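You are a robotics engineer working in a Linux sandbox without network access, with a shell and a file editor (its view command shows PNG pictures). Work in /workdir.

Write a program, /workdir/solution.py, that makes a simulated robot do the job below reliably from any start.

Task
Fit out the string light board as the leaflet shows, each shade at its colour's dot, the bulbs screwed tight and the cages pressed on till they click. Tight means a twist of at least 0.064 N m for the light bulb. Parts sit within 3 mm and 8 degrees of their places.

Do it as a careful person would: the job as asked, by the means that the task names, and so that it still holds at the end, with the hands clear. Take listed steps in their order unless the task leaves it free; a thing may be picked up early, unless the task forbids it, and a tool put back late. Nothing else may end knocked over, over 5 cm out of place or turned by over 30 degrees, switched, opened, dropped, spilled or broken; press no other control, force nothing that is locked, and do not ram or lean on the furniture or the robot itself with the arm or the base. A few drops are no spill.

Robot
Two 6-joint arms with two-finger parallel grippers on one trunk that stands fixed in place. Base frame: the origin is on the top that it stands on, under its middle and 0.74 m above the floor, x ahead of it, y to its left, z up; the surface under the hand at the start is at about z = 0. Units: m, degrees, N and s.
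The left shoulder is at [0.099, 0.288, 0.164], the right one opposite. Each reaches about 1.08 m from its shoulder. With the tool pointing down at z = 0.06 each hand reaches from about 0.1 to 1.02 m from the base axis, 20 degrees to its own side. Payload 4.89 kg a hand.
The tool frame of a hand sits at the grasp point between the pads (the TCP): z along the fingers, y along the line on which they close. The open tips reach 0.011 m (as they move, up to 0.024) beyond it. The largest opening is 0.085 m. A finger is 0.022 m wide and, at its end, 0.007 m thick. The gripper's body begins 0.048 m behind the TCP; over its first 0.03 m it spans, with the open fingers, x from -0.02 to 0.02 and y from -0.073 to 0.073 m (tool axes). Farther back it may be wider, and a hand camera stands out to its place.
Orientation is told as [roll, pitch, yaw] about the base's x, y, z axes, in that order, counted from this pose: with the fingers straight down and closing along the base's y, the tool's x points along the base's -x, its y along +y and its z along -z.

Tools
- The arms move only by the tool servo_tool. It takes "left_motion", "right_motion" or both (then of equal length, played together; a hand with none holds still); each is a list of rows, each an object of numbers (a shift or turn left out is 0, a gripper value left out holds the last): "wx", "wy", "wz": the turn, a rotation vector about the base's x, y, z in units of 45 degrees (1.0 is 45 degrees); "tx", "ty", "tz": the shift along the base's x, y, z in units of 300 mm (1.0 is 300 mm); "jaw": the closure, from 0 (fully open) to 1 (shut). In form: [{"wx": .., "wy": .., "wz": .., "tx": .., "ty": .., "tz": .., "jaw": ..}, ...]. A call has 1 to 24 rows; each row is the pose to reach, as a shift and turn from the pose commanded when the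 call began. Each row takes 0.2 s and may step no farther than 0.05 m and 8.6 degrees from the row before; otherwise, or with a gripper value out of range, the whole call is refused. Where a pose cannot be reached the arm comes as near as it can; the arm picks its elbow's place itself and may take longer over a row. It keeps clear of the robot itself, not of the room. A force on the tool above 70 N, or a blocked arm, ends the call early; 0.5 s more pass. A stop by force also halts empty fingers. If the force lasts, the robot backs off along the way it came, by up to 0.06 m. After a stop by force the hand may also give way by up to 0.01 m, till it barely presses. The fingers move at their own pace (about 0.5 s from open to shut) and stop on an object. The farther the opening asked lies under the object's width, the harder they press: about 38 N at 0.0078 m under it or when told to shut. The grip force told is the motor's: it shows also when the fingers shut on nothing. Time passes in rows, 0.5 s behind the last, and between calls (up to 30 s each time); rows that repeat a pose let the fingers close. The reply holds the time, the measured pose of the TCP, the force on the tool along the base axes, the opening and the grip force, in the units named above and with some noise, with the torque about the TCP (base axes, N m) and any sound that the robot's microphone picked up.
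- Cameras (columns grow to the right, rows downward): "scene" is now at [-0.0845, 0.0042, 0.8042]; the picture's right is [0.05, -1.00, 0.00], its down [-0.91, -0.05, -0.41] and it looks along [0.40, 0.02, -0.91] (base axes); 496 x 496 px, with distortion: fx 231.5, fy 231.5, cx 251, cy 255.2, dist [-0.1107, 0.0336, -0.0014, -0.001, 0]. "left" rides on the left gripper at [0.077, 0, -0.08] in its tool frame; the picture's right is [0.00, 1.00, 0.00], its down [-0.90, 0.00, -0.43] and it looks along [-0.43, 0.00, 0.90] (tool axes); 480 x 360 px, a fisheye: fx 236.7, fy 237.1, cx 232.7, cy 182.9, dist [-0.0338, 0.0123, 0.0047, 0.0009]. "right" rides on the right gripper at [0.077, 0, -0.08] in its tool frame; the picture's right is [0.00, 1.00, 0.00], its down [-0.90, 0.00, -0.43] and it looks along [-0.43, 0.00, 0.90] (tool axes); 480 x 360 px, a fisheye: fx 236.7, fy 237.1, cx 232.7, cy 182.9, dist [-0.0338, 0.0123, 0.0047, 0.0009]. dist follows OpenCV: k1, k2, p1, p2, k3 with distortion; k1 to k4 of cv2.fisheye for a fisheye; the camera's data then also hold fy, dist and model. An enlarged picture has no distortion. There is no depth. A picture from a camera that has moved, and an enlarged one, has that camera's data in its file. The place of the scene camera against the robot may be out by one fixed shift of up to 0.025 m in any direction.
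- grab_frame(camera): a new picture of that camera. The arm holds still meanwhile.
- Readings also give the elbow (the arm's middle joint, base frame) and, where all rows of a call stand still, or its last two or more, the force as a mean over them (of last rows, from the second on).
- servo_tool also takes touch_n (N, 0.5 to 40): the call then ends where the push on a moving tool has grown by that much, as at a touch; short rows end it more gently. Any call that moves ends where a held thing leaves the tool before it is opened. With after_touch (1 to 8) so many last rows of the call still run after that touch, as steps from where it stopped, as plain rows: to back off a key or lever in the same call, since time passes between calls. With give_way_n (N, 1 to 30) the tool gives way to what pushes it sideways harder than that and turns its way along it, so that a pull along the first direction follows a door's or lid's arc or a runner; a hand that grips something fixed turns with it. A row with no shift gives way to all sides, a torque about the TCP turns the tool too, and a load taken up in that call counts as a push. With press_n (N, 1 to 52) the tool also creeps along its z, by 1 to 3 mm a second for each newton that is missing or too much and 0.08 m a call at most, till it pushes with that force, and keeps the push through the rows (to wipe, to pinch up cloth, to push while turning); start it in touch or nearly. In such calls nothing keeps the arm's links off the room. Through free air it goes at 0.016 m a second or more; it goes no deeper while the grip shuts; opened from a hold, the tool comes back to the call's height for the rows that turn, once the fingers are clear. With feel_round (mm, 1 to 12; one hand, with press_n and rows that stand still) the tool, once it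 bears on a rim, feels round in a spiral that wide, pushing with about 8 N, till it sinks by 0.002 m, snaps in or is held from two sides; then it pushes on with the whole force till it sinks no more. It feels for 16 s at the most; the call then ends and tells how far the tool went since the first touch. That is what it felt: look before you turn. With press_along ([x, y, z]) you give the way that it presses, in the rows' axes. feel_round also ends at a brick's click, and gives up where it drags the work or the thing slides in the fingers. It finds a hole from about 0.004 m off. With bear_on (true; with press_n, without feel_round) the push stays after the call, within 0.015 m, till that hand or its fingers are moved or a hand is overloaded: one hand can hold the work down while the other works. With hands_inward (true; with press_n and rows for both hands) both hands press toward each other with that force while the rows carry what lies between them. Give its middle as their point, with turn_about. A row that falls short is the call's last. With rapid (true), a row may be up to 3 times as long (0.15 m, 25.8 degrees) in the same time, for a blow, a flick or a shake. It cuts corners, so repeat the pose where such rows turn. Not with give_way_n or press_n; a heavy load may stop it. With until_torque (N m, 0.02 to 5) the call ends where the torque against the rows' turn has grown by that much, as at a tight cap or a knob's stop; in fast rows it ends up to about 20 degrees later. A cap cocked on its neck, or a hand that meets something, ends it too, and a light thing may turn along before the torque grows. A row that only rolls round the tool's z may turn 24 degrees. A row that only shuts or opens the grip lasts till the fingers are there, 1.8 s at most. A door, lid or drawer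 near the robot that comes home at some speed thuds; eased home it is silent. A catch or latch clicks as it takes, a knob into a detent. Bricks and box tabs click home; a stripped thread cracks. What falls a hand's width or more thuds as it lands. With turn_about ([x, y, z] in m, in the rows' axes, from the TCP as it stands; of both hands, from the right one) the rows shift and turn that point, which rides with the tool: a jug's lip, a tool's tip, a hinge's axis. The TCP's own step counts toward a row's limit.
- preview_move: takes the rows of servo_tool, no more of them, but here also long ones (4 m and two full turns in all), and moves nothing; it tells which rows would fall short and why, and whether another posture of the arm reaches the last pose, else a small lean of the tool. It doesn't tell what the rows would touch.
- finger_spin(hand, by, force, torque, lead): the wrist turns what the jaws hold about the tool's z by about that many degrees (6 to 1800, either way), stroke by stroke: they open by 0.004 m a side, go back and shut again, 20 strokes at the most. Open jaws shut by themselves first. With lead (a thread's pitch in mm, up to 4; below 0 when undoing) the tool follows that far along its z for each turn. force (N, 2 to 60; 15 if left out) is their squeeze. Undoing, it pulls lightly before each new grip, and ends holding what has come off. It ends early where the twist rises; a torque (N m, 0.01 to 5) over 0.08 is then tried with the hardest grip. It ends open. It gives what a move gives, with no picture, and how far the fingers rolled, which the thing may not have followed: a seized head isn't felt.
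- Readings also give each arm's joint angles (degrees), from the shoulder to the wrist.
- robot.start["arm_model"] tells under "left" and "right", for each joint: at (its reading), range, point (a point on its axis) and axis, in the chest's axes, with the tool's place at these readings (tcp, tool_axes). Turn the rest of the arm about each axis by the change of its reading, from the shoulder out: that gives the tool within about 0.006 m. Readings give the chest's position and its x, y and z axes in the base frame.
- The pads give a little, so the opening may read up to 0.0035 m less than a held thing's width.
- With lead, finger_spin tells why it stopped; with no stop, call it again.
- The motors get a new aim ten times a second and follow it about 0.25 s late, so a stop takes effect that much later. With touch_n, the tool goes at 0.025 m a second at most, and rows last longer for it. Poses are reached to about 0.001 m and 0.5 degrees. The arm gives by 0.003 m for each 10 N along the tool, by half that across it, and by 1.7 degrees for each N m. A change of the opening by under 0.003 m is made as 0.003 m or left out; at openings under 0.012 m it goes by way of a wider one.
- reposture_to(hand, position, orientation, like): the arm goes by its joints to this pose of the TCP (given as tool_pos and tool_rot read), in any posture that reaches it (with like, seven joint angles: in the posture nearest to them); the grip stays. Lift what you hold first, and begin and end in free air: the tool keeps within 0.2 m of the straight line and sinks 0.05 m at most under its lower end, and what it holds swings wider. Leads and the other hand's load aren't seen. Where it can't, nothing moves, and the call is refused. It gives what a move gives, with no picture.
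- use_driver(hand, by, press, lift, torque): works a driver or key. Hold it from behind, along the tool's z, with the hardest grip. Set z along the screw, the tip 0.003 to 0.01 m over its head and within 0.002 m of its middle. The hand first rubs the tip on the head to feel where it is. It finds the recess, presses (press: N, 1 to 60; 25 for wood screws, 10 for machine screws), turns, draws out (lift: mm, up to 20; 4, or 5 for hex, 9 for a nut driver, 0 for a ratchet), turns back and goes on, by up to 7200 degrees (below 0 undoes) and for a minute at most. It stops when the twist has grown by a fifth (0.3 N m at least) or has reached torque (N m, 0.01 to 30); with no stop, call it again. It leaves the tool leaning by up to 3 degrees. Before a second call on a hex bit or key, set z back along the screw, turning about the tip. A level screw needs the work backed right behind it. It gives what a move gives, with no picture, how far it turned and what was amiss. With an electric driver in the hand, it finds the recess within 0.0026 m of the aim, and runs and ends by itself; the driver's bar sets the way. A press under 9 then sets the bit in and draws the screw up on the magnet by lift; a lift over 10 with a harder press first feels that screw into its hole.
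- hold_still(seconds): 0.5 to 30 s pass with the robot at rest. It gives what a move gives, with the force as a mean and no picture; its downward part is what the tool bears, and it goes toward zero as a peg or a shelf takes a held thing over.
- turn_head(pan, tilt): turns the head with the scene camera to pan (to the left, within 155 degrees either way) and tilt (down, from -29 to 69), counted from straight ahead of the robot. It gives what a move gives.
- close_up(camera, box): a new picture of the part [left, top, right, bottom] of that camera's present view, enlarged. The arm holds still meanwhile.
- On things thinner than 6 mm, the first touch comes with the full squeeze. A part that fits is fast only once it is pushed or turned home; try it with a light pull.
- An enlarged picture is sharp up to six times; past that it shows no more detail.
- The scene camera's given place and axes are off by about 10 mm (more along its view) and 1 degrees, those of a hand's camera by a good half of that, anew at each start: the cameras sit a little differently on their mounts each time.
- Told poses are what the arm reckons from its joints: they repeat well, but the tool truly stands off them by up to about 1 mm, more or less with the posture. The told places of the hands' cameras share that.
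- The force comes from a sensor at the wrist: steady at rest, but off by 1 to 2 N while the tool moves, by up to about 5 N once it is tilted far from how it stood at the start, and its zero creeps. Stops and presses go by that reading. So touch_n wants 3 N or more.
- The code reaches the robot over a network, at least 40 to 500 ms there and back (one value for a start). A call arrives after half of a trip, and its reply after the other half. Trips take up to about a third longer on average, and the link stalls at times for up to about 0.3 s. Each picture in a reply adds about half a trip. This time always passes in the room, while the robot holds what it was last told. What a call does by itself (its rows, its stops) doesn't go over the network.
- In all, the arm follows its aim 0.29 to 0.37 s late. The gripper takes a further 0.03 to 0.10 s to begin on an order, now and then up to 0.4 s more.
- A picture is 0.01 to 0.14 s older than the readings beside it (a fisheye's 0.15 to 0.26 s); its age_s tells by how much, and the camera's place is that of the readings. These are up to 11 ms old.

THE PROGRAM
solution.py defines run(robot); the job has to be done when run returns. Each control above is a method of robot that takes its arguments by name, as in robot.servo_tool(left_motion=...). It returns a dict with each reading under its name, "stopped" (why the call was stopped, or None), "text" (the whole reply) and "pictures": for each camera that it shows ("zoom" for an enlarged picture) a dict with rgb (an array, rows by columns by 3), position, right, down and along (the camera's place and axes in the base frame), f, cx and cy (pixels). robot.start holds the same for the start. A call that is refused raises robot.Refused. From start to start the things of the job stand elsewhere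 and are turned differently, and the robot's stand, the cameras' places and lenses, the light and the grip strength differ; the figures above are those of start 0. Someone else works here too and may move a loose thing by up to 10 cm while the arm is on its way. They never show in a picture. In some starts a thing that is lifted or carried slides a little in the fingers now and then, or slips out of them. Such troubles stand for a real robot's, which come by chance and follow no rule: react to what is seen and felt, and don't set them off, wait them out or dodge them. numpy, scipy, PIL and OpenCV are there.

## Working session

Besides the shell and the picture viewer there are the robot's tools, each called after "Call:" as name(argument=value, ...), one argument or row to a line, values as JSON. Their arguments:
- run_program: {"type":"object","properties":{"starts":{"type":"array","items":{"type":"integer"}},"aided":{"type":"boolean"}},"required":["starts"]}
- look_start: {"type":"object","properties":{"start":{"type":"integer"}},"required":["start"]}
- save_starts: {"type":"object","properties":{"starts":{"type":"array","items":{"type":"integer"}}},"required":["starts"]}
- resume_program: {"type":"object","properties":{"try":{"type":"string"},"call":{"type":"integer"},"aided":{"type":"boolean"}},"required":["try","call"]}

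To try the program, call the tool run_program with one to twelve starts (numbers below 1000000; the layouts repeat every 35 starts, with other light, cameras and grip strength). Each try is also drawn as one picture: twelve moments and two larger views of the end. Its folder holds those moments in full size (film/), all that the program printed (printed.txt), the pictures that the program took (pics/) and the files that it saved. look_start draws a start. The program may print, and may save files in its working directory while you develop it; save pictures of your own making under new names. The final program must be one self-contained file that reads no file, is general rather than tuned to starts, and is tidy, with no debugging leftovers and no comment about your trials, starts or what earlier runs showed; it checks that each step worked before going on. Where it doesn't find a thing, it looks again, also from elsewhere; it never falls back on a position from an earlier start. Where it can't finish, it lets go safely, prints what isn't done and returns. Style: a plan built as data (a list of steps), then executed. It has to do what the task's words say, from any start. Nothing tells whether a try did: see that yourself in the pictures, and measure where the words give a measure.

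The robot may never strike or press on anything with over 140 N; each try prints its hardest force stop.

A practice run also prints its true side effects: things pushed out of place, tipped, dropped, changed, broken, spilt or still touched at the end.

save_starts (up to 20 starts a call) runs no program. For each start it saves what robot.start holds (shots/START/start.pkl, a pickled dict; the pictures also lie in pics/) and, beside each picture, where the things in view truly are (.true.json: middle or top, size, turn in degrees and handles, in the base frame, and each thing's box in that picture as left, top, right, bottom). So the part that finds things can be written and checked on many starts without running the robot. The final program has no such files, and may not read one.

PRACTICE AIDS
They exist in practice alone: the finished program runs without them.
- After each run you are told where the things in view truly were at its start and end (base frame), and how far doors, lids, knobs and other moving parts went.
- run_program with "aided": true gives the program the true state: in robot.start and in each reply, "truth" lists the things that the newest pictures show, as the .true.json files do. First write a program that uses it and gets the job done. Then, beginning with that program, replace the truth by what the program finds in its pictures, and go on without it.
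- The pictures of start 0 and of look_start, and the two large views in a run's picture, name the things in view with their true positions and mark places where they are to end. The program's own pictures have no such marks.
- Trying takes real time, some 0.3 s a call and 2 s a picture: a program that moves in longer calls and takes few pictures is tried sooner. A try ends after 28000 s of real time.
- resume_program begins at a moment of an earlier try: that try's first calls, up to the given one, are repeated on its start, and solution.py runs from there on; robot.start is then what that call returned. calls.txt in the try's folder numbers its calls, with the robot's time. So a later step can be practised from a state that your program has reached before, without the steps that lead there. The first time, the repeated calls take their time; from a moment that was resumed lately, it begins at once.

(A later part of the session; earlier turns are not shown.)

```bash
cd /workdir && cat src/e_rig.py src/f_bench.py
```

```text
# ---------------------------------------------------------------- moving the hands

ROOM_MARGIN = 0.014    # kept from things on the way
BODY_MARGIN = 0.012    # kept from the robot itself
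FULL_OPENING = 0.085


class Hand:
    """A hand's readings, what it was last told, and what it holds."""

    def __init__(self, name, side, start):
        self.name, self.arm = name, Arm(side)
        self.read(start)
        self.aim = self.pose
        self.opening = min(self.width, FULL_OPENING)
        self.camera = Camera(start["pictures"][name], self.pose)
        self.load = None     # the shape of the part in the fingers
        self.grasp = None    # that part's pose in the tool frame

    def read(self, reply):
        self.pose = shift(*reply[self.name + "_tool_pos"])
        self.pose[:3, :3] = Rotation.from_euler("xyz", reply[self.name + "_tool_rot"], degrees=True).as_matrix()
        self.pose = self.pose @ turn(y=180)
        self.width = reply[self.name + "_grip_width"]
        self.squeeze = reply[self.name + "_gripper_force"]
        self.twist = reply[self.name + "_wrist_torque"][2]

    def holds(self):
        return self.squeeze > 0.8 and self.width > 0.007

    def balls(self):
        """The gripper and its load as balls in the tool frame."""
        load = [] if self.load is None else [moved_balls(self.grasp, self.load.balls)]
        return np.concatenate([gripper_balls(self.opening)] + load)

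    def body(self, pose=None):
        """The arm and the gripper as two sets of balls in the base frame."""
        pose = self.aim if pose is None else pose
        return self.arm.posture(pose[None])[2][0], moved_balls(pose, gripper_balls(self.opening))


def servo_row(start, pose):
    values = np.r_[turn_between(start, pose) / 45, (pose[:3, 3] - start[:3, 3]) / 0.3]
    return dict(zip(("wx", "wy", "wz", "tx", "ty", "tz"), map(float, values)))


def thin_out(poses, step, degrees=8.0):
    """As few of the poses as keep each row's shift and turn within the limits."""
    kept, last = [], poses[0]
    for before, pose in zip(poses, poses[1:]):
        if not near(last, pose, step, degrees):
            kept.append(before)
            last = before
    return kept + [poses[-1]]


def ways_between(arm, start, goal):
    """Ways to try, the lowest first; each leg comes with how fast the room must widen from the way's ends."""
    yield [(arm.leg(start, goal), 0.3)]
    for height in (0.10, 0.125, 0.15, 0.18, 0.22, 0.27, 0.33, 0.40):
        a, b = raised(start, height), raised(goal, height)
        rise, sink = (arm.leg(start, a), 0), (arm.leg(b, goal), 0)
        for swing in (False, True):
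            yield [rise, (arm.leg(a, b, swing), 0.3), sink]
        for x in (0.34, 0.24):
            via = hand_pose((x, (a[1, 3] + b[1, 3]) / 2, (a[2, 3] + b[2, 3]) / 2))
            yield [rise, (arm.leg(a, via), 0.3), (arm.leg(via, b), 0.3), sink]


class Rig:
    """The robot: plans clear ways for the hands and sends the rows."""

    def __init__(self, robot):
        self.robot = robot
        self.hands = (Hand("left", 1, robot.start), Hand("right", -1, robot.start))
        self.heard = ""

    def other(self, hand):
        return self.hands[hand is self.hands[0]]

    def call(self, tool, **arguments):
        try:
            reply = getattr(self.robot, tool)(**arguments)
        except self.robot.Refused as refusal:
            raise Setback(f"{tool} was refused: {refusal}") from refusal
        if "left_tool_pos" in reply:
            for hand in self.hands:
                hand.read(reply)
        self.heard += " " + str(reply.get("heard") or "")
        return reply

    def clearance(self, hand, poses, solids, balls=None, other_pose=None):
        """For each pose the gaps to the solids and to the robot itself; the latter is -1 where it is out of reach.

        The robot shuns its own arms from some way off, and the gaps are lessened by that much.
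        """
        joints, able, arm = hand.arm.posture(poses)
        tool = moved_balls(poses, hand.balls() if balls is None else balls)
        moving = np.concatenate([arm[:, 6:], tool], axis=1)
        other_arm, other_tool = self.other(hand).body(other_pose)
        body = np.minimum.reduce([
            0.002 * (TIGHTEST_ELBOW - joints[:, 2]),
            gap_to(moving, HEAD_POST),
            gap_between(np.concatenate([arm[:, 3:], tool], axis=1), other_arm) - 0.03,
            gap_between(arm[:, 3:], other_tool) - 0.03,
            gap_between(tool, other_tool) + 0.006,
            gap_between(np.concatenate([arm[:, -4:], tool], axis=1), arm[:, :Arm.NEAR_BASE]) - 0.022,
            gap_between(moved_balls(poses, PALM_BALLS[-2:]), arm[:, Arm.NEAR_BASE:-6])])
        return gap_to(moving, solids), np.where(able, body, -1.0)

    def route(self, hand, goal, solids, balls=None, other_pose=None):
        """The legs of the lowest clear way from the hand's aim to the goal, or None."""
        start = hand.aim
        ends = np.array(self.clearance(hand, np.stack([start, goal]), solids, balls, other_pose)) - 0.001
        if ends[0, 1] < -0.004 or ends[1, 1] < -0.5:
            return None

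        def clear(poses, margins, ramp):
            """Close to its ends, a way need have no more room than they have."""
            for some in (poses[k::3] for k in range(min(3, len(poses)))):
                least = [ends[:, k:k + 1] + ramp * np.linalg.norm(some[:, :3, 3] - end[:3, 3], axis=1)
                         for k, end in enumerate((start, goal))]
                needed = np.minimum(np.minimum(*least), margins)
                if (self.clearance(hand, some, solids, balls, other_pose) < needed).any():
                    return False
            return True

        for margins in np.array([[[ROOM_MARGIN], [BODY_MARGIN]], [[0.005], [0.0]]]):
            for legs in ways_between(hand.arm, start, goal):
                if all(clear(poses, margins, ramp) for poses, ramp in legs):
                    return [poses for poses, _ in legs if not np.allclose(poses[0], poses[-1], atol=1e-4)]
        return None

    def follow(self, hand, poses, opening=None, **options):
        """Takes the hand through the poses, one row each; tells whether a touch or a twist ended the move."""
        poses = list(poses)
        jaw = {} if opening is None else {"jaw": float(np.clip(1 - opening / FULL_OPENING, 0, 1))}
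        hand.opening = hand.opening if opening is None else float(opening)
        while poses:
            count = next((k + 1 for k, pose in enumerate(poses[:23]) if not near(hand.aim, pose, np.inf, 150)), 24)
            rows = [{**servo_row(hand.aim, pose), **jaw} for pose in poses[:count]]
            stopped = self.call("servo_tool", **{hand.name + "_motion": rows}, **options)["stopped"] or ""
            if not stopped and near(hand.pose, poses[len(rows) - 1], 0.012, 6):
                hand.aim, poses = poses[len(rows) - 1], poses[count:]
                continue
            hand.aim = hand.pose
            if "asked" in stopped:
                return True
            if "left the tool" not in stopped or (hand.load is not None and not hand.holds()):
                raise Setback(stopped or f"the {hand.name} arm fell short")
            poses = poses[int(re.search(r"row (\d+)", stopped)[1]) - 1:]    # the squeeze only eased; nothing was lost
        return False

    def feel_round(self, hand):
        """Presses lightly downward and feels round for a way in."""
        self.call("servo_tool", **{hand.name + "_motion": [{}] * 3}, press_n=6, press_along=[0, 0, -1], feel_round=4)
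        hand.aim = hand.pose

    def slide(self, hand, goal, step=0.015, degrees=8, rest=0, **options):
        """A straight move, with so many rows of rest at its end."""
        count = int(max(np.linalg.norm(goal[:3, 3] - hand.aim[:3, 3]) / step,
                        np.linalg.norm(turn_between(hand.aim, goal)) / degrees)) + 1
        poses = [blend(hand.aim, goal, (k + 1) / count) for k in range(count)]
        touched = self.follow(hand, poses + [goal] * rest, **options)
        if rest:
            hand.aim = hand.pose
        return touched

    def home_in(self, hand, goal):
        """Works off the play of the joints, till the hand's readings are at the goal."""
        for _ in range(3):
            self.slide(hand, goal, rest=1)
            if near(hand.pose, goal, 0.0006, 1):
                return

    def travel(self, hand, goal, solids, opening=None):
        """Brings the hand to the goal by a clear way and lets it come to rest."""
        if near(hand.aim, goal, 0.002, 1) and opening in (None, hand.opening):
            return
        balls = None if opening is None else gripper_balls(max(opening, hand.opening))
        legs = self.route(hand, goal, solids, balls)
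        if legs is None:
            raise Setback(f"no clear way for the {hand.name} hand")
        step = 0.048 if hand.load is None else 0.035
        self.follow(hand, [pose for leg in legs for pose in thin_out(leg, step) + [leg[-1]]] + [goal], opening)
        hand.aim = hand.pose

    def roll(self, hand, degrees, pace=23, lead=0.0, **options):
        """Turns the hand clockwise about its own axis, going ahead by the lead with each full turn."""
        angles = np.linspace(0, degrees, int(abs(degrees) / pace) + 2)[1:]
        return self.follow(hand, [hand.aim @ turn(z=a) @ shift(z=lead * a / 360) for a in angles], **options)

    def grip(self, hand, opening):
        self.follow(hand, [hand.aim] * 3, opening)

    def mean_twist(self, hand):
        """The torque about the upright at the wrist, as the mean of a few readings."""
        readings = [hand.twist]
        for _ in range(3):
            self.call("hold_still", seconds=0.5)
            readings.append(hand.twist)
        return np.mean(readings)

    def blockers(self, hand):
        """The robot's own parts that may stand in the way of this hand's camera."""
        fingers = np.concatenate([finger_balls(hand.width), PALM_BALLS[:3]])
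        return np.concatenate([hand.body(hand.pose)[0][:-6], moved_balls(hand.pose, fingers), *self.other(hand).body()])

    def picture(self, hand, points=None):
        """The hand camera's whole view, or a close-up of the part of it that shows the points."""
        if points is None:
            picture = self.call("grab_frame", camera=hand.name)["pictures"][hand.name]
        else:
            box = hand.camera.box_around(hand.pose, points)
            picture = self.call("close_up", camera=hand.name, box=box)["pictures"]["zoom"]
        return View(picture, hand.camera, hand.pose, self.blockers(hand))


# ---------------------------------------------------------------- what is where

# The height of a part's middle when it has been put on its socket, and of the top that it is lowered over.
SEAT_HEIGHT = {"ring": 0.049, "shade": 0.0617, "bulb": 0.088, "cage": 0.096}
ENTRY_HEIGHT = {"ring": 0.061, "shade": 0.061, "bulb": 0.0705, "cage": 0.117}
# The height at which a part counts as put on, and the leeway; a bulb may be anywhere in its thread.
SEATED = {"ring": (0.049, 0.002), "shade": (0.0617, 0.002), "bulb": (0.085, 0.007), "cage": (0.0955, 0.003)}
TIGHT_HEIGHT = 0.080     # of a bulb that is screwed home
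COCKED_HEIGHT = 0.058    # of a ring that hangs cocked on the neck
STOCK = {RING: 5, BULB: 5, CAGE: 5, **dict.fromkeys(SHADES.values(), 1)}


@dataclass(eq=False)
class Part:
    shape: Shape
    pose: np.ndarray


class Bench:
    """The things on the table, as they were last seen."""

    def __init__(self):
        self.board = self.tray = self.leaflet = None
        self.loose, self.clutter = [], []
        self.fitted = {}       # (shape, socket): the height of that part's middle
        self.not_there = []    # parts that a close look didn't bear out
        self.mishaps = []      # poses of a hand taking a part that were followed by a setback
        self.stale = True

    def seat(self, socket, height):
        return self.board @ shift(0, SOCKET_Y[socket], height)

    def fitted_parts(self):
        return [Part(shape, self.seat(socket, height)) for (shape, socket), height in self.fitted.items()]

    def loose_parts(self, shape):
        return [part for part in self.loose if part.shape is shape]

    def socket_under(self, part):
        """The socket that a loose part lies on, or None."""
        x, y, z = carry(inverse(self.board), part.pose[:3, 3])
        return next((k for k in range(5) if np.hypot(x, y - SOCKET_Y[k]) < 0.015 and z > 0.045), None)

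    def missing(self, shape):
        return STOCK[shape] - sum(part.shape is shape for part in self.loose + self.fitted_parts())

    def bounds(self):
        return [TABLE, wall_at(NEAREST_WALL if self.leaflet is None else self.leaflet[0, 3] + LEAFLET_TO_WALL)]

    def things(self, but=None):
        """Everything on the table as solids."""
        if self.leaflet is None:
            return []
        parts = [part.shape.solid(part.pose) for part in self.loose + self.fitted_parts() if part is not but]
        return (placed(self.board, [PLANK, SWITCH_BOX] + SOCKETS) + placed(self.tray, [TRAY])
                + placed(self.leaflet, LEAFLET) + parts + self.clutter)

    def solids(self):
        return self.things() + self.bounds()

    def cover(self):
        """Balls that enclose the sockets and what is fitted on them."""
        return np.concatenate([moved_balls(self.board, SOCKET_COVER)]
                              + [moved_balls(part.pose, part.shape.cover) for part in self.fitted_parts()])

    def find_board(self, views):
        views = best_views(views, np.array([*TABLE_CENTRE, 0]), 6) or views
        score, board = find_flat(views, BOARD_BLOTS, (0.16, 0.27)) if views else (0, None)
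        if score < 0.12:
            raise Setback("the board is not to be seen")
        self.board = board

    def find_fixtures(self, views):
        """Finds the board, then the tray and the leaflet behind it."""
        self.find_board(views)
        behind = best_views(views, self.board[:3, 3] + (0.1, 0, 0), 4) or views
        self.tray = find_flat(behind, TRAY_BLOTS, (0.11, 0.17), self.board[:2, 3] + (0.13, 0), (0.07, 0.2))[1]
        self.leaflet = find_flat(behind, LEAFLET_BLOTS, (0.08, 0.26), self.board[:2, 3] + (0.22, 0), (0.12, 0.22))[1]

    def find_loose(self, views, anyhow):
        """Finds all parts that are still to be fitted, and whatever else is about."""
        for view in views:
            view.blockers = np.concatenate([view.blockers, self.cover()])
        self.tray = fit_tray(best_views(views, self.tray[:3, 3], 4), self.tray, 0.012)
        ignore = ARM_FEET + HEAD_POST[:1] + placed(self.leaflet, [Solid(shift(0.2), (0.2, 0.212, 0.3), 0)])
        self.loose = [part for part in self.loose if self.socket_under(part) is not None and part not in self.not_there]
        self.clutter = []
        for shape in STOCK:
            if self.missing(shape):
                found = [(score + self.likelihood(shape, pose), pose)
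                         for score, pose in find_parts(views, shape, ignore, anyhow)]
                for score, pose in sorted(found, key=lambda item: -item[0]):
                    others = [part.shape.solid(part.pose) for part in self.loose_parts(shape)]
                    apart = (gap_to(moved_balls(pose, shape.balls), others) > -0.008
                             and distances(pose[:3, 3], others) > 0.009)
                    if score > 0.25 and self.missing(shape) and apart:
                        self.loose.append(Part(shape, pose))
        self.clutter = find_clutter(views, self.things() + self.bounds()[1:] + ignore + HEAD_POST)
        self.stale = False

    def likelihood(self, shape, pose):
        """What speaks for or against a part being at a pose, apart from its looks."""
        tray = placed(self.tray, [TRAY])
        doubt = 0.15 * sum(part.shape is shape and near(part.pose, pose, 0.025, np.inf) for part in self.not_there)
        if shape is BULB and pose[2, 2] > 0.95:
            return (0.15 if distances(pose[:3, 3] * (1, 1, 0) + 0.013 * UP, tray) < -0.008 else -0.3) - doubt
        sunk = gap_to(moved_balls(pose, shape.balls), tray + placed(self.board, [PLANK])) < -0.007
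        return -0.3 * sunk - 0.08 * (0.1 < abs(pose[2, 2]) < 0.95) - doubt


# ---------------------------------------------------------------- ways to take a part

HOVER = 0.065    # how far back from a grasp the hand stops to look
PARKS = [hand_pose((0.12, 0.85, 0.38), 60), hand_pose((0.46, 0.62, 0.38)), hand_pose((-0.16, 0.84, 0.38), 100)]
RESTING_LEANS = {"ring": (0, 180), "shade": (0, 180), "bulb": (90,), "cage": (0, 90)}
OFFER_SPOTS = [(0.20, 0, 0.11), (0.23, 0, 0.14), (0.27, 0, 0.17), (0.30, 0, 0.22)]

# grasp: the part's pose in the tool frame; width: the part's there; closed: the opening to ask for.
# A hold that costs MAKESHIFT serves only to move the part to where it can be taken better.
MAKESHIFT = 0.9
Hold = namedtuple("Hold", "grasp width closed cost")
Pick = namedtuple("Pick", "merit gap hand part hold tool opening park")


def holds(width, closed, at, depth, tilts, cost=0.0, corner=0.0):
    """Holds that put the point so far along the part's axis at this depth between the pads.

    A tilt of 0 is from the part's top, one of 90 from its side. With a corner, tilted
    fingers take the part that far off their middle, where their tips reach lowest.
    """
    return [Hold(shift(-corner * np.sign(tilt), 0, depth) @ turn(y=180 - tilt) @ shift(z=-at), width, closed, cost)
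            for tilt in {sign * tilt for tilt in tilts for sign in (1, -1)}]


HOLDS = {
    "ring": [*holds(0.036, 0.022, -0.0027, 0.0239, [0]),
             *holds(0.036, 0.022, -0.0027, 0.0239, [15, 30], 0.3, 0.008),
             *holds(0.036, 0.022, 0, 0.012, [90], MAKESHIFT)],
    "shade": [*holds(0.058, 0.0527, -0.0052, 0.0197, [0]),
              *holds(0.058, 0.0527, -0.0065, 0.0197, [15, 30], 0.2, 0.008),
              *holds(0.058, 0.0527, 0, 0.005, [90], 0.6),
              *holds(0.058, 0.0527, 0.0052, 0.0197, [180], 0.6)],
    "bulb": [*holds(0.037, 0.033, 0, 0.024, [0]),
             *holds(0.029, 0.023, -0.019, 0.0075, [75, 90, 105], 0.3),
             *holds(0.029, 0.023, -0.019, 0.017, [90], 0.5),
             *holds(0.013, 0.007, -0.033, 0.012, [90], 0.45),
             *holds(0.029, 0.023, -0.013, 0.015, [180], 0.6),
             *holds(0.037, 0.032, 0.012, 0.014, [90], MAKESHIFT),
             *holds(0.037, 0.032, 0.022, 0.014, [90], MAKESHIFT)],
    "cage": [*holds(0.051, 0.045, 0, 0.022, [0]),
             *holds(0.051, 0.045, -0.028, 0.004, [75, 90, 105], 0.3),
             *holds(0.051, 0.045, -0.019, 0.004, [90], 0.5),
             *holds(0.051, 0.045, -0.03, 0.012, [180], 0.6),
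             *holds(0.051, 0.045, 0.010, 0.008, [90], MAKESHIFT)],
}


def centred(grasp):
    """A grasp as the closed fingers leave it: midway between them, with the part's axis square to their line."""
    axis = grasp[:3, 2] * (1, 0, 1)
    return frame(grasp[:3, 3] * (1, 0, 1), axis, np.cross((0, 1, 0), axis))


def fit_to_place(hand):
    """Whether the part is held enough from its top to be put on a socket."""
    return angle_between(hand.grasp[:3, 2], -UP) < 36


def approach(tool, length=HOVER):
    return np.array([tool @ shift(z=-back) for back in np.linspace(0, length, 4)])


def pick_options(bench, hand, part):
    """The ways in which this hand can reach the part, rated by the room that they leave round the gripper."""
    centre = part.pose[:3, 3]
    solids = [solid for solid in bench.things(part) + HEAD_POST + ARM_FEET if distances(centre, [solid]) < 0.2]
    own = frame(centre, part.pose[:3, 2], UP if abs(part.pose[2, 2]) < 0.9 else hand.aim[:3, 0])
    spins = np.array([own @ turn(z=spin) for spin in range(0, 360, 10)])
    in_the_way = distances(centre * (1, 1, 0), placed(bench.board, [PLANK])) < 0
    for hold in HOLDS[part.shape.kind]:
        tools = spins @ inverse(hold.grasp)
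        tools = tools[tools[:, 2, 2] < -0.62]
        if not len(tools):
            continue
        tips = box_corners((-0.011, 0.011), np.array([-1, 1]) * (hold.width / 2 + 0.012), (tip_reach(hold.closed),))
        too_low = np.maximum(0.0013 - carry(tools, tips)[..., 2].min(axis=1), 0) / -tools[:, 2, 2]
        tools[:, :3, 3] -= too_low[:, None] * tools[:, :3, 2]
        merit = (2 * in_the_way - hold.cost - 60 * too_low - 0.006 * angle_between(tools[:, :3, 2], -UP)
                 - 0.0015 * np.linalg.norm(turn_between(hand.aim, tools), axis=1)
                 - 0.4 * max(0, -hand.arm.side * centre[1]) - 0.15 * np.linalg.norm(hand.aim[:3, 3] - centre))
        for failed in bench.mishaps:
            alike = (np.abs(tools[:, :3, 1] @ failed[:3, 1]) > 0.92) & (tools[:, :3, 2] @ failed[:3, 2] > 0.98)
            merit -= 0.4 * alike * (np.linalg.norm(tools[:, :3, 3] - failed[:3, 3], axis=1) < 0.008)
        able = hand.arm.posture(tools)[1] & (too_low < 0.5 * min(part.shape.half_length, part.shape.radius))
        ways = np.array([approach(tool) for tool in tools]).reshape(-1, 4, 4)
        for play, cost in ((0.018, 0), (0.011, 0.15), (0.006, 0.4)):
            gaps = gap_to(moved_balls(ways, gripper_balls(hold.width + play)), solids).reshape(-1, 4)
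            gap = gaps.min(axis=1)
            rated = merit - cost + 180 * np.minimum(gap, 0.005) + 20 * np.minimum(gap, 0.02)
            for k in np.flatnonzero(able & (gaps[:, -1] > 0.003)):
                yield Pick(rated[k], gap[k], hand, part, hold, tools[k], hold.width + play, None)


def choose_pick(rig, bench, parts, hands):
    """The best way to take one of the parts, with a place for the other hand meanwhile."""
    options = sorted((pick for part in parts for hand in hands for pick in pick_options(bench, hand, part)),
                     key=lambda pick: -pick.merit)
    best = None
    for pick in options:
        if best and best.merit >= pick.merit - 0.02:
            break
        hand, other, balls = pick.hand, rig.other(pick.hand), gripper_balls(pick.opening)
        for park in map(other.arm.sided, PARKS):
            room, body = rig.clearance(hand, approach(pick.tool), bench.bounds(), balls, park)
            merit = pick.merit - 30 * max(BODY_MARGIN - body.min(), 0) - 0.02 * (not near(park, other.aim, 0.01, 5))
            if (room.min() > 0 and body.min() > 0.002 and (best is None or merit > best.merit)
                    and rig.route(hand, pick.tool @ shift(z=-HOVER), bench.solids(), balls, park) is not None):
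                best = pick._replace(merit=merit, park=park)
    if best is None:
        raise Setback(f"no way to take a {parts[0].shape.kind}")
    return best


def offer_options(giver):
    """Turns of the giving hand that point its part's top at the other hand, both leaning alike; best first."""
    side, options = giver.arm.side, []
    for lean in (30, 45, 60, 75, 90):
        for swing in (0, -25, 25):
            wanted = (turn(z=swing) @ turn(x=side * lean))[:3, 2]
            for roll in range(0, 360, 15):
                tool = turn(z=swing) @ turn(x=-side * lean) @ hand_pose((0, 0, 0), roll)
                options.append((angle_between((tool @ giver.grasp)[:3, 2], wanted) + 0.3 * abs(swing), tool))
    return [tool for cost, tool in sorted(options, key=lambda item: item[0]) if cost < 40]


def choose_offer(rig, bench, giver, opening):
    """Where the giver is to hold its part, and where the other hand then takes it from the top."""
    taker, solids, options = rig.other(giver), bench.solids(), offer_options(giver)
    top = inverse(HOLDS[giver.load.kind][0].grasp)
    for spot in OFFER_SPOTS:
        for tool in options:
            offer = shift(*(spot - (tool @ giver.grasp)[:3, 3])) @ tool
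            room, body = rig.clearance(giver, approach(offer), solids)
            if room.min() < ROOM_MARGIN or body.min() < BODY_MARGIN:
                continue
            takes = [offer @ giver.grasp @ turn(z=spin) @ top for spin in range(0, 360, 30)]
            ways = np.concatenate([approach(take) for take in takes])
            room, body = rig.clearance(taker, ways, solids, gripper_balls(opening), offer)
            gaps = np.minimum(room - 0.003, body).reshape(-1, 4).min(axis=1)
            if gaps.max() > 0.011 and rig.route(giver, offer, solids) is not None:
                return offer, takes[gaps.argmax()]
    raise Setback("no way to pass the part to the other hand")


def choose_spot(rig, bench, hand):
    """The pose of the hand that sets its part on a free spot before the board, as nearly at rest as may be."""
    solids = bench.solids()
    spots = grid((0.21, 0), (0.06, 0.21), 0.03, 0.02).reshape(-1, 3)
    room = distances(spots, bench.things() + HEAD_POST + ARM_FEET)
    options = []
    for tilt in range(-75, 76, 15):
        for yaw in range(0, 360, 45):
            tool = hand_pose((0, 0, 0), yaw, tilt)
            part, balls = tool @ hand.grasp, moved_balls(tool, hand.balls())
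            tool[:3, 3] = *-part[:2, 3], 0.001 - (balls[:, 2] - balls[:, 3]).min()
            unrest = min(abs(angle_between(part[:3, 2], UP) - lean) for lean in RESTING_LEANS[hand.load.kind])
            cost = unrest + 0.2 * abs(tilt) + 0.02 * np.linalg.norm(turn_between(hand.aim, tool))
            options += [(cost - 300 * room[k], shift(*spots[k, :2]) @ tool) for k in np.argsort(-room)[:6]]
    for _, tool in sorted(options, key=lambda item: item[0]):
        above = shift(z=0.04) @ tool
        ways = np.concatenate([[above], approach(tool, 0.03)])
        if (min(map(np.min, rig.clearance(hand, ways, bench.things() + bench.bounds()[1:]))) > 0.008
                and rig.route(hand, above, solids) is not None):
            return tool
    raise Setback("no free spot to put the part down")
```

```bash
cd /workdir && cat src/g_job.py
```

```text
# ---------------------------------------------------------------- the work

# Where the left hand looks from; the right one does the same, mirrored.
SURVEY = [hand_pose(*view) for view in (
    ((0.32, 0.60, 0.32), 0, 25), ((0.42, 0.42, 0.34), 0, 15), ((0.52, 0.26, 0.36), 0, 15),
    ((0.42, 0.12, 0.34), 0, 15), ((0.28, 0.12, 0.28), 0, 25), ((0.33, 0.33, 0.28), 0, 30))]
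FURTHER_SURVEY = [hand_pose(*view) for view in (
    ((0.48, 0.50, 0.32), 0, 0), ((0.38, 0.22, 0.24), -60, 20), ((0.36, 0.0, 0.24), -60, 20),
    ((0.20, 0.0, 0.24), -90, 20), ((0.20, -0.2, 0.28), -90, 0), ((0.24, 0.68, 0.28), 90, 20))]
CALIBRATION = [hand_pose((0, 0, 0.25)), shift(z=0.14) @ turn(x=25) @ hand_pose((0, 0, 0)),
               hand_pose((-0.04, 0, 0.14), 0, -25),
               *(hand_pose((-0.07, 0.04, 0.15), yaw) for yaw in (60, 0, -60, -120, -170))]

THREAD_LEAD = 0.003
FIRST_TURN = 150      # degrees by which a bulb is started in its thread
STROKE = 320          # degrees that the wrist turns with one grip
BINDING_TURN = 110    # degrees before its end from where a bulb is turned gently
TIGHT_TWIST = 0.10    # N m, well over the 0.064 asked for
ATTEMPTS = 8

Step = namedtuple("Step", "action shape socket")


class Job:
    """The steps of the work. Each raises Setback if it didn't work, and can then be run again."""

    def __init__(self, robot):
        self.rig, self.bench = Rig(robot), Bench()
        self.hand = self.rig.hands[0]    # the hand at work
        self.pick = None                 # the way last chosen to take a part
        self.calibrated = set()
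        self.begun = set()               # (shape, socket) for each part that has been brought to the board

    def move(self, hand, goal, opening=None):
        self.rig.travel(hand, goal, self.bench.solids(), opening)

    def make_way(self, hand, goal=None):
        """Has the other hand parked, and so that this one can get to the goal."""
        other, solids = self.rig.other(hand), self.bench.solids()
        for park in sorted(map(other.arm.sided, PARKS), key=lambda park: not near(park, other.aim, 0.01, 5)):
            if self.rig.route(other, park, solids) is not None and (
                    goal is None or self.rig.route(hand, goal, solids, other_pose=park) is not None):
                return self.move(other, park)
        raise Setback(f"the {other.name} arm can't make way")

    # ------------------------------------------------ looking

    def look_from(self, hand, poses):
        """Whole views from those of the poses that the hand can get to."""
        self.make_way(hand)
        self.hand, views = hand, []
        for pose in poses:
            if self.rig.route(hand, pose, self.bench.solids(), gripper_balls(FULL_OPENING)) is not None:
                self.move(hand, pose, FULL_OPENING)
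                views.append(self.rig.picture(hand))
        return views

    def look_round(self, poses):
        hands = (self.hand, self.rig.other(self.hand))
        return [view for hand in hands for view in self.look_from(hand, map(hand.arm.sided, poses))]

    def survey(self):
        """Finds everything on the table afresh; looks from other places too if something is missing."""
        bench = self.bench
        views = self.look_round(SURVEY)
        try:
            bench.find_fixtures(views)
        except Setback:
            bench.find_fixtures(self.look_round(FURTHER_SURVEY))
        for hand in (self.hand, self.rig.other(self.hand)):
            if hand not in self.calibrated:
                self.calibrate(hand)
        bench.find_loose(views, anyhow=False)
        if bench.not_there[1:] or any(map(bench.missing, STOCK)):
            bench.find_loose(views + self.look_round(FURTHER_SURVEY), anyhow=True)

    def calibrate(self, hand):
        board = self.bench.board
        views = self.look_from(hand, [board @ hand.arm.sided(pose) for pose in CALIBRATION])
        agreed = 0
        if len(views) > 5:
            board, _ = calibrate(views, [match([view], BOARD_BLOTS[1:], [board], 0.016, (0.06, 0.18), 0.0015)[0][1]
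                                         for view in views])
            board, agreed = calibrate(views, [board] * len(views))
        if agreed < 0.55:
            hand.camera.correction = np.eye(4)
            raise Setback(f"the {hand.name} camera's views of the dots don't agree")
        self.bench.board = board
        self.calibrated.add(hand)

    def sight_part(self, hand, part):
        """A close look at a loose part and its neighbours."""
        reach = (part.shape.size + 0.02) * np.concatenate([np.eye(3), -np.eye(3)])
        view = self.rig.picture(hand, part.pose[:3, 3] + reach)
        pose = locate(view, part.shape, part.pose)
        if pose is None:
            self.bench.not_there.append(part)
            self.bench.stale = True
            raise Setback(f"the {part.shape.kind} is not where it was seen")
        part.pose = pose
        self.bench.tray = fit_tray([view], self.bench.tray, 0.004)
        for other in self.bench.loose:
            if other is not part and near(other.pose, pose, 0.1, np.inf):
                seen, support = fit([view], other.shape.outline, other.pose, (0.005, 0.005, 0.001, 1, 1, 8))
                other.pose = seen if support > 1.3 * other.shape.plain else other.pose

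    def sight_socket(self, hand, socket, points):
        """A close-up of the points and the dots round a socket, from which the board's pose is renewed."""
        bench, middle = self.bench, np.clip(socket, 1, 3)
        dots = box_corners((DOT_X - 0.012,), SOCKET_Y[[middle - 1, middle + 1]] + (0.012, -0.012), (DOT_Z,))
        view = self.rig.picture(hand, np.concatenate([carry(bench.board, dots), points]))
        board, support = fit_board([view], bench.board)
        if support < 0.45:
            bench.stale = True
            self.move(hand, bench.board @ hand_pose((0, 0, 0.26)))
            whole = self.rig.picture(hand)
            bench.find_board([whole])
            bench.board = fit_board([whole], bench.board)[0]
            raise Setback("the board is not where it was seen")
        bench.board = board
        return view

    def sight_load(self, hand, view):
        """Renews where the held part is in the fingers: it may have slid down, or else swung between them.

        Held from its top, it is midway between the fingers; the camera's place is trimmed till it shows so.
        """
        shape = LOOK_IN_FINGERS.get(hand.load, hand.load)
        taken, middle, support = hand.pose @ hand.grasp, shift(*hand.grasp[:3, 3]), 0
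        if fit_to_place(hand):
            guesses = [shift(z=-slid) @ taken for slid in np.arange(0, 0.45 * shape.half_length + 0.002, 0.003)]
            pose, support = best_fit([view], shape, guesses, (0.002, 0.002, 0.003, 0.3, 0.3, 0.3))
            if support > 1.2 * shape.plain:
                hand.camera.correction = shift(-carry(inverse(hand.pose), pose[:3, 3])[1]) @ hand.camera.correction
        if support < shape.plain and not shape.flat:
            guesses = [hand.pose @ shift(z=slid) @ middle @ turn(y=swung) @ inverse(middle) @ hand.grasp
                       for swung in (0, 12, -12, 24, -24) for slid in (0, 0.005)]
            pose, support = best_fit([view], shape, guesses, (0.002, 0.002, 0.002, 1.5, 8, 1.5), hand.pose[:3, :3])
        if support < shape.plain:
            self.put_down(hand)
            raise Setback("the part is not in the fingers as it was taken")
        hand.grasp = centred(inverse(hand.pose) @ pose)

    def inspect(self, step, height):
        """A close-up of the place over the step's socket where its part is to be."""
        hand, bench, shape = self.hand, self.bench, step.shape
        above = bench.seat(step.socket, SEAT_HEIGHT[shape.kind] + shape.half_length) @ hand_pose((0, 0, 0.05))
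        self.make_way(hand, above)
        self.move(hand, above)
        return self.sight_socket(hand, step.socket, carry(bench.seat(step.socket, height), shape.balls[:, :3] * 1.5))

    def sits(self, step, view, height, leeway):
        """Whether the view shows the step's part upright on its socket, at this height or within the leeway of it."""
        guesses = [self.bench.seat(step.socket, height + high) for high in (0, 2 * leeway / 3, -2 * leeway / 3)]
        pose, support = best_fit([view], step.shape, guesses, (0.0015, 0.0015, 0.003, 1, 1, 1))
        return support > 1.3 * step.shape.plain and abs(pose[2, 3] - height) < leeway

    def perched(self, step, view):
        """The pose of the step's part if the view shows it on the socket in any way at all, else None."""
        shape, seat = step.shape, self.bench.seat(step.socket, SEAT_HEIGHT[step.shape.kind])
        guesses = [seat @ shift(z=high) @ turn(*tilt) for high in (0, 0.008, 0.016)
                   for tilt in ((0, 0), (0, 30), (0, -30), (25, 0), (-25, 0))]
        pose, support = best_fit([view], shape, guesses, (0.0015, 0.0015, 0.006, 8, 8, 8))
        tinted = likeness(shape.colour, view.colours(carry(seat, circle(0.8 * shape.radius, 0.008))[None])).mean()
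        return pose if support > 0.8 * shape.plain or (shape.flat and tinted > 0.25) else None

    def take_stock(self, step):
        """Notes whether the step's part is fitted, lies loose on its socket or isn't there; rights a cocked ring."""
        bench, key, height = self.bench, (step.shape, step.socket), SEAT_HEIGHT[step.shape.kind]
        for _ in range(4):
            view = self.inspect(step, height)
            seated = self.sits(step, view, *SEATED[step.shape.kind])
            pose = None if seated else self.perched(step, view)
            if pose is None or step.shape is not RING:
                break
            self.seat_ring(step, high_side(view, bench.seat(step.socket, COCKED_HEIGHT)))
        else:
            raise Setback("the ring hangs on the neck")
        bench.loose = [part for part in bench.loose if bench.socket_under(part) != step.socket]
        height = bench.fitted.pop(key, height)
        if seated:
            bench.fitted[key] = height
        elif pose is not None:
            bench.loose.append(Part(step.shape, pose))
        else:
            bench.stale |= bench.missing(step.shape) > 0
        return seated

    # ------------------------------------------------ handling

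    def close_on(self, hand, shape, hold, tool):
        """Goes in to a grasp and closes the fingers; lets go again if they don't find the part's width."""
        rig, opening = self.rig, hand.opening
        rig.slide(hand, tool @ shift(z=-min(HOVER, np.linalg.norm(hand.aim[:3, 3] - tool[:3, 3]))))
        if rig.slide(hand, tool, 0.045, touch_n=6):
            if not near(hand.pose, tool, 0.004, 5):
                raise Setback("the fingers met something on the way in")
            rig.slide(hand, hand.aim @ shift(z=tip_reach(opening) - tip_reach(hold.closed) - 0.0015))
        rig.grip(hand, hold.closed)
        found = hand.squeeze < 12 if shape is RING else -0.005 < hand.width - hold.width < 0.003
        if not (hand.holds() and found):
            rig.grip(hand, opening)
            raise Setback(f"the fingers didn't find the {shape.kind}")

    def fetch(self, step):
        """Takes a loose part for the step and lifts it: the one that lies on its socket, if any does."""
        rig, bench, shape = self.rig, self.bench, step.shape
        if bench.stale or not bench.loose_parts(shape):
            self.survey()
        parts = bench.loose_parts(shape)
        if not parts:
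            raise Setback(f"no {shape.kind} is to be seen")
        parts = [part for part in parts if bench.socket_under(part) == step.socket] or parts
        pick = self.pick = choose_pick(rig, bench, parts, rig.hands)
        hand = self.hand = pick.hand
        for _ in range(4):
            self.move(rig.other(hand), pick.park)
            self.move(hand, pick.tool @ shift(z=-HOVER), pick.opening)
            self.sight_part(hand, pick.part)
            pick = self.pick = choose_pick(rig, bench, [pick.part], [hand])
            if near(hand.aim, pick.tool @ shift(z=-HOVER), 0.012, 16) and near(rig.other(hand).aim, pick.park, 0.01, 5):
                break
        else:
            raise Setback(f"the {shape.kind} seems to lie differently at each look")
        if pick.gap < -0.007:
            raise Setback(f"no room for the fingers round the {shape.kind}")
        rig.follow(hand, [hand.aim], pick.opening)
        self.close_on(hand, shape, pick.hold, pick.tool)
        hand.load, hand.grasp = shape, centred(inverse(hand.pose) @ pick.part.pose)
        rig.slide(hand, hand.aim @ shift(z=-0.045), 0.015)
        bench.loose.remove(pick.part)
        if pick.hold.cost == MAKESHIFT or (shape is RING and pick.part.pose[2, 3] > RING.half_length + 0.001):
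            self.put_down(hand)
            raise Setback(f"the {shape.kind} had to be moved to where it can be taken well")

    def hand_over(self):
        """Passes the part to the other hand, which takes it from the top; stops short if it has shifted meanwhile."""
        rig, giver, taker = self.rig, self.hand, self.rig.other(self.hand)
        shape, hold = giver.load, HOLDS[giver.load.kind][0]
        self.make_way(giver)
        offer, take = choose_offer(rig, self.bench, giver, hold.width + 0.018)
        self.move(giver, offer)
        self.sight_load(giver, rig.picture(giver, carry(giver.pose @ giver.grasp, shape.balls[:, :3] * 1.6)))
        part = giver.pose @ giver.grasp
        tool = frame(part[:3, 3], part[:3, 2], -take[:3, 0]) @ inverse(hold.grasp)
        if near(tool, take, 0.007, 8):
            rig.travel(taker, tool @ shift(z=-HOVER), self.bench.solids() + [shape.solid(part)], hold.width + 0.018)
            self.close_on(taker, shape, hold, tool)
            taker.load, taker.grasp, self.hand = shape, centred(inverse(taker.pose) @ part), taker
            self.let_go(giver, 0.06)

    def let_go(self, hand, back=0.03):
        hand.load = None
        self.rig.grip(hand, min(hand.width + 0.014, FULL_OPENING))
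        self.rig.slide(hand, hand.aim @ shift(z=-back), 0.02)

    def put_down(self, hand):
        """Sets what the hand may hold on a free spot of the table."""
        rig, bench = self.rig, self.bench
        if hand.holds():
            self.make_way(hand)
            tool = choose_spot(rig, bench, hand)
            self.move(hand, shift(z=0.04) @ tool)
            rig.slide(hand, tool, 0.045, touch_n=4)
            bench.loose.append(Part(hand.load, hand.pose @ hand.grasp))
        else:
            bench.stale = True
        self.let_go(hand)

    def over_socket(self, step, height):
        """The pose of the hand that holds its part upright over the socket at this height."""
        grasp = self.hand.grasp
        return self.bench.seat(step.socket, height) @ inverse(frame(grasp[:3, 3], grasp[:3, 2], (-1, 0, 0)))

    # ------------------------------------------------ the steps

    def put_on(self, step):
        """Puts a part on its socket, unless it is seen to be there; a bulb is also started in its thread."""
        rig, shape = self.rig, step.shape
        if self.hand.load is None:
            if (shape, step.socket) in self.begun and self.take_stock(step):
                return
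            self.fetch(step)
        self.begun.add((shape, step.socket))
        self.line_up(step)
        hand, rig.heard = self.hand, ""
        if shape is not RING:    # squashed by the fingers, a ring fits over the neck only as they open
            self.lower(hand, step)
        if shape is BULB:
            self.start_thread(hand, step)
        self.let_go(hand)
        if not self.take_stock(step):
            raise Setback(f"the {shape.kind} doesn't sit on its socket")

    def line_up(self, step):
        """Brings the held part upright over its socket, just clear of it, by what the camera shows of both."""
        shape = step.shape
        entry = ENTRY_HEIGHT[shape.kind] + shape.half_length
        for _ in range(6):
            if not fit_to_place(self.hand):
                self.hand_over()
                continue
            hand, above = self.hand, self.over_socket(step, entry + 0.008)
            self.make_way(hand, above)
            self.move(hand, above)
            points = carry(hand.pose @ hand.grasp, shape.balls[:, :3] * 1.6)
            view = self.sight_socket(hand, step.socket, points)
            self.sight_load(hand, view)
            self.bench.board = fit_board([view], self.bench.board)[0]
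            if fit_to_place(hand) and near(hand.pose, self.over_socket(step, entry + 0.008), 0.005, 4):
                return self.rig.home_in(hand, self.over_socket(step, entry + 0.001))
        raise Setback(f"the {shape.kind} doesn't stay put in the fingers")

    def lower(self, hand, step):
        """Lowers the part till it bears on its seat, feeling round for the way in if it catches."""
        def too_high():
            return (hand.pose @ hand.grasp)[2, 3] > height + 0.0025

        height = SEAT_HEIGHT[step.shape.kind]
        if not self.rig.slide(hand, self.over_socket(step, height - 0.007), 0.045, touch_n=4):
            raise Setback(f"the {step.shape.kind} met no seat")
        if too_high():
            self.rig.feel_round(hand)
        if too_high():
            raise Setback(f"the {step.shape.kind} caught on the way down")

    def seat_ring(self, step, high):
        """Levels a ring that hangs on the neck with its high side at this heading, then presses it down."""
        rig, bench = self.rig, self.bench

        def edge_at(out, facing):
            """The shut fingers lean to the high side, with their low edge just over the neck, so far out."""
            edge = bench.seat(step.socket, ENTRY_HEIGHT["ring"] + 0.002)[:3, 3] + out * heading(high)
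            return hand_pose(edge, high + 90 - 90 * facing, 25 * facing) @ shift(0.011 * facing, 0, -tip_reach(0))

        def tips_at(height, turned):
            return hand_pose(bench.seat(step.socket, height + tip_reach(0.027))[:3, 3], (high + turned + 90) % 180 - 90)

        def ease(way):
            hand, facing = way
            park = rig.other(hand).arm.sided(PARKS[0])
            body = rig.clearance(hand, approach(edge_at(0, facing), 0.025), [], gripper_balls(0), park)[1].min()
            return min(body, BODY_MARGIN) + 0.002 * (hand is self.hand) + 0.001 * facing * heading(high)[0]

        hand, facing = max(((hand, facing) for hand in rig.hands for facing in (1, -1)), key=ease)
        if hand is not self.hand:
            self.hand = hand
            self.inspect(step, COCKED_HEIGHT)
        self.make_way(hand, edge_at(-0.004, facing) @ shift(z=-0.025))
        self.move(hand, edge_at(-0.004, facing) @ shift(z=-0.025), 0.002)
        rig.home_in(hand, edge_at(-0.004, facing) @ shift(z=-0.014))
        if not rig.slide(hand, edge_at(-0.004, facing), 0.002, touch_n=4):
            rig.slide(hand, edge_at(0.009, facing), 0.001, touch_n=8)
        rig.slide(hand, hand.aim @ shift(z=-0.022))
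        for turned in (90, 0, 45, -45):
            self.move(hand, tips_at(0.08, turned), 0.027)
            rig.slide(hand, tips_at(0.054, turned), 0.002, touch_n=10)
            stuck = hand.pose[2, 3] > tips_at(0.0555, turned)[2, 3]
            rig.slide(hand, tips_at(0.08, turned), opening=0.05)
            if not stuck:
                return

    def start_thread(self, hand, step):
        """Turns the bulb a first bit about the socket's own axis."""
        axis = self.bench.seat(step.socket, 0)
        angles = np.arange(7.5, min(hand.arm.clockwise_room(hand.aim), FIRST_TURN), 7.5)
        screws = [axis @ turn(z=-angle) @ shift(z=-THREAD_LEAD * angle / 360) @ inverse(axis) for angle in angles]
        hand.load = None    # from here on it is not to be pulled at
        self.rig.follow(hand, [screw @ hand.aim for screw in screws], until_torque=0.08)
        if hand.holds() and (hand.pose @ hand.grasp)[2, 3] > SEAT_HEIGHT["bulb"] + 0.0025:
            hand.load = BULB
            raise Setback("the bulb didn't take the thread")

    def tighten(self, step):
        """Screws a started bulb in, stroke by stroke, till the twist shows it tight."""
        self.put_on(step)
        rig, hand, bench, hold, key = self.rig, self.hand, self.bench, HOLDS["bulb"][0], (BULB, step.socket)
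        bench.fitted[key] = min(bench.fitted[key], SEAT_HEIGHT["bulb"] - THREAD_LEAD * FIRST_TURN / 360)

        def wound_back():
            tool = bench.seat(step.socket, max(bench.fitted[key], TIGHT_HEIGHT)) @ inverse(hold.grasp)
            return tool @ turn(z=hand.arm.clockwise_room(tool) - STROKE)

        self.move(hand, wound_back() @ shift(z=-0.05), hold.width + 0.012)
        slack = rig.mean_twist(hand)
        for _ in range(6):
            self.close_on(hand, BULB, hold, wound_back())
            if self.stroke(hand, key, slack):
                break
            rig.grip(hand, hold.width + 0.012)
            rig.roll(hand, hand.arm.clockwise_room(hand.aim) - STROKE)
        else:
            raise Setback("the bulb turns without getting tight")
        self.let_go(hand)
        if not self.sits(step, self.inspect(step, TIGHT_HEIGHT), TIGHT_HEIGHT, 0.002):
            raise Setback("the bulb is tight, but not down in its socket")
        bench.fitted[key] = TIGHT_HEIGHT

    def stroke(self, hand, key, slack):
        """Turns the held bulb till it is tight or the wrist is at its end, gently where it may bind."""
        rig, fitted, binds = self.rig, self.bench.fitted, False
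        while (room := hand.arm.clockwise_room(hand.aim)) > 6:
            free = (fitted[key] - TIGHT_HEIGHT) / THREAD_LEAD * 360 - BINDING_TURN
            if binds:
                rig.roll(hand, 4)
                if hand.twist - slack > TIGHT_TWIST - 0.01 and rig.mean_twist(hand) - slack > TIGHT_TWIST:
                    return True
                binds = hand.twist - slack > 0.025
            else:
                degrees, pace = (min(free, room), 23) if free > 20 else (room, 6)
                binds = rig.roll(hand, degrees, pace, THREAD_LEAD, until_torque=0.06)
            fitted[key] -= THREAD_LEAD * (room - hand.arm.clockwise_room(hand.aim)) / 360
        return False

    def press(self, step):
        """Presses a cage home with the tips of the shut fingers."""
        self.put_on(step)
        rig, hand = self.rig, self.hand
        top = self.bench.seat(step.socket, SEAT_HEIGHT["cage"] + CAGE.half_length) @ hand_pose((0, 0, tip_reach(0)))
        for force in (20, 30):
            self.move(hand, top @ shift(z=-0.018), 0.002)
            rig.slide(hand, top @ shift(z=-0.003))
            rig.slide(hand, top @ shift(z=0.016), 0.002, touch_n=force)
            rig.slide(hand, top @ shift(z=-0.018), rest=1)
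            if "snap" in rig.heard or "click" in rig.heard:
                return
        raise Setback("the cage didn't click")

    # ------------------------------------------------ running a plan

    def rise(self):
        for hand in self.rig.hands:
            self.rig.slide(hand, raised(hand.aim, 0.36), 0.045)

    def recover(self, afresh):
        """After a setback: frees the hands that hold nothing and draws them back; afresh also puts a load down,
        parks both hands, changes hands, and looks round if anything is in doubt.
        """
        if self.pick:
            self.bench.mishaps.append(self.pick.tool)
        for hand in (self.rig.other(self.hand), self.hand):
            if hand.load is not None and not hand.holds():
                self.bench.stale |= self.bench.missing(hand.load) > 0
                hand.load = None
            if hand.load is None and hand.holds():
                self.rig.grip(hand, min(hand.width + 0.014, FULL_OPENING))
            if hand.aim[2, 3] < 0.24:
                with suppress(Setback):
                    self.rig.slide(hand, hand.aim @ shift(z=-0.05), rest=2)
        if afresh:
            self.stand_clear()
            self.hand = self.rig.other(self.hand)
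            if self.bench.stale:
                self.survey()

    def attempt(self, action, *arguments):
        """Runs an action, and again after each setback; tells whether it worked in the end."""
        for count in range(ATTEMPTS):
            try:
                if count:
                    self.recover(afresh=count % 2 == 0)
                action(self, *arguments)
                return True
            except Setback as setback:
                print(f"{action.__name__}: {setback}")
        return False

    def stand_clear(self):
        if self.hand.load is not None:
            self.put_down(self.hand)
        for hand in (self.hand, self.rig.other(self.hand)):
            self.make_way(hand)


PLAN = (
    [Step(Job.put_on, RING, socket) for socket in range(5)]
    + [Step(Job.put_on, SHADES[colour], socket) for socket, colour in enumerate(COLOURS)]
    + [Step(action, BULB, socket) for socket in range(5) for action in (Job.put_on, Job.tighten)]
    + [Step(action, CAGE, socket) for socket in range(5) for action in (Job.put_on, Job.press)]
)


def run(robot):
    job = Job(robot)
    ready = job.attempt(Job.rise) and job.attempt(Job.survey)
    undone = []
    for step in PLAN:
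        if not ready or any(step.socket == earlier.socket for earlier in undone):
            undone.append(step)
        elif not job.attempt(step.action, step):
            undone.append(step)
            job.attempt(Job.stand_clear)
    job.attempt(Job.stand_clear)
    for step in undone:
        print(f"Not done: {step.action.__name__} the {step.shape.kind} at the {COLOURS[step.socket]} dot")
    if not undone:
        print("The board is fitted out.")
```

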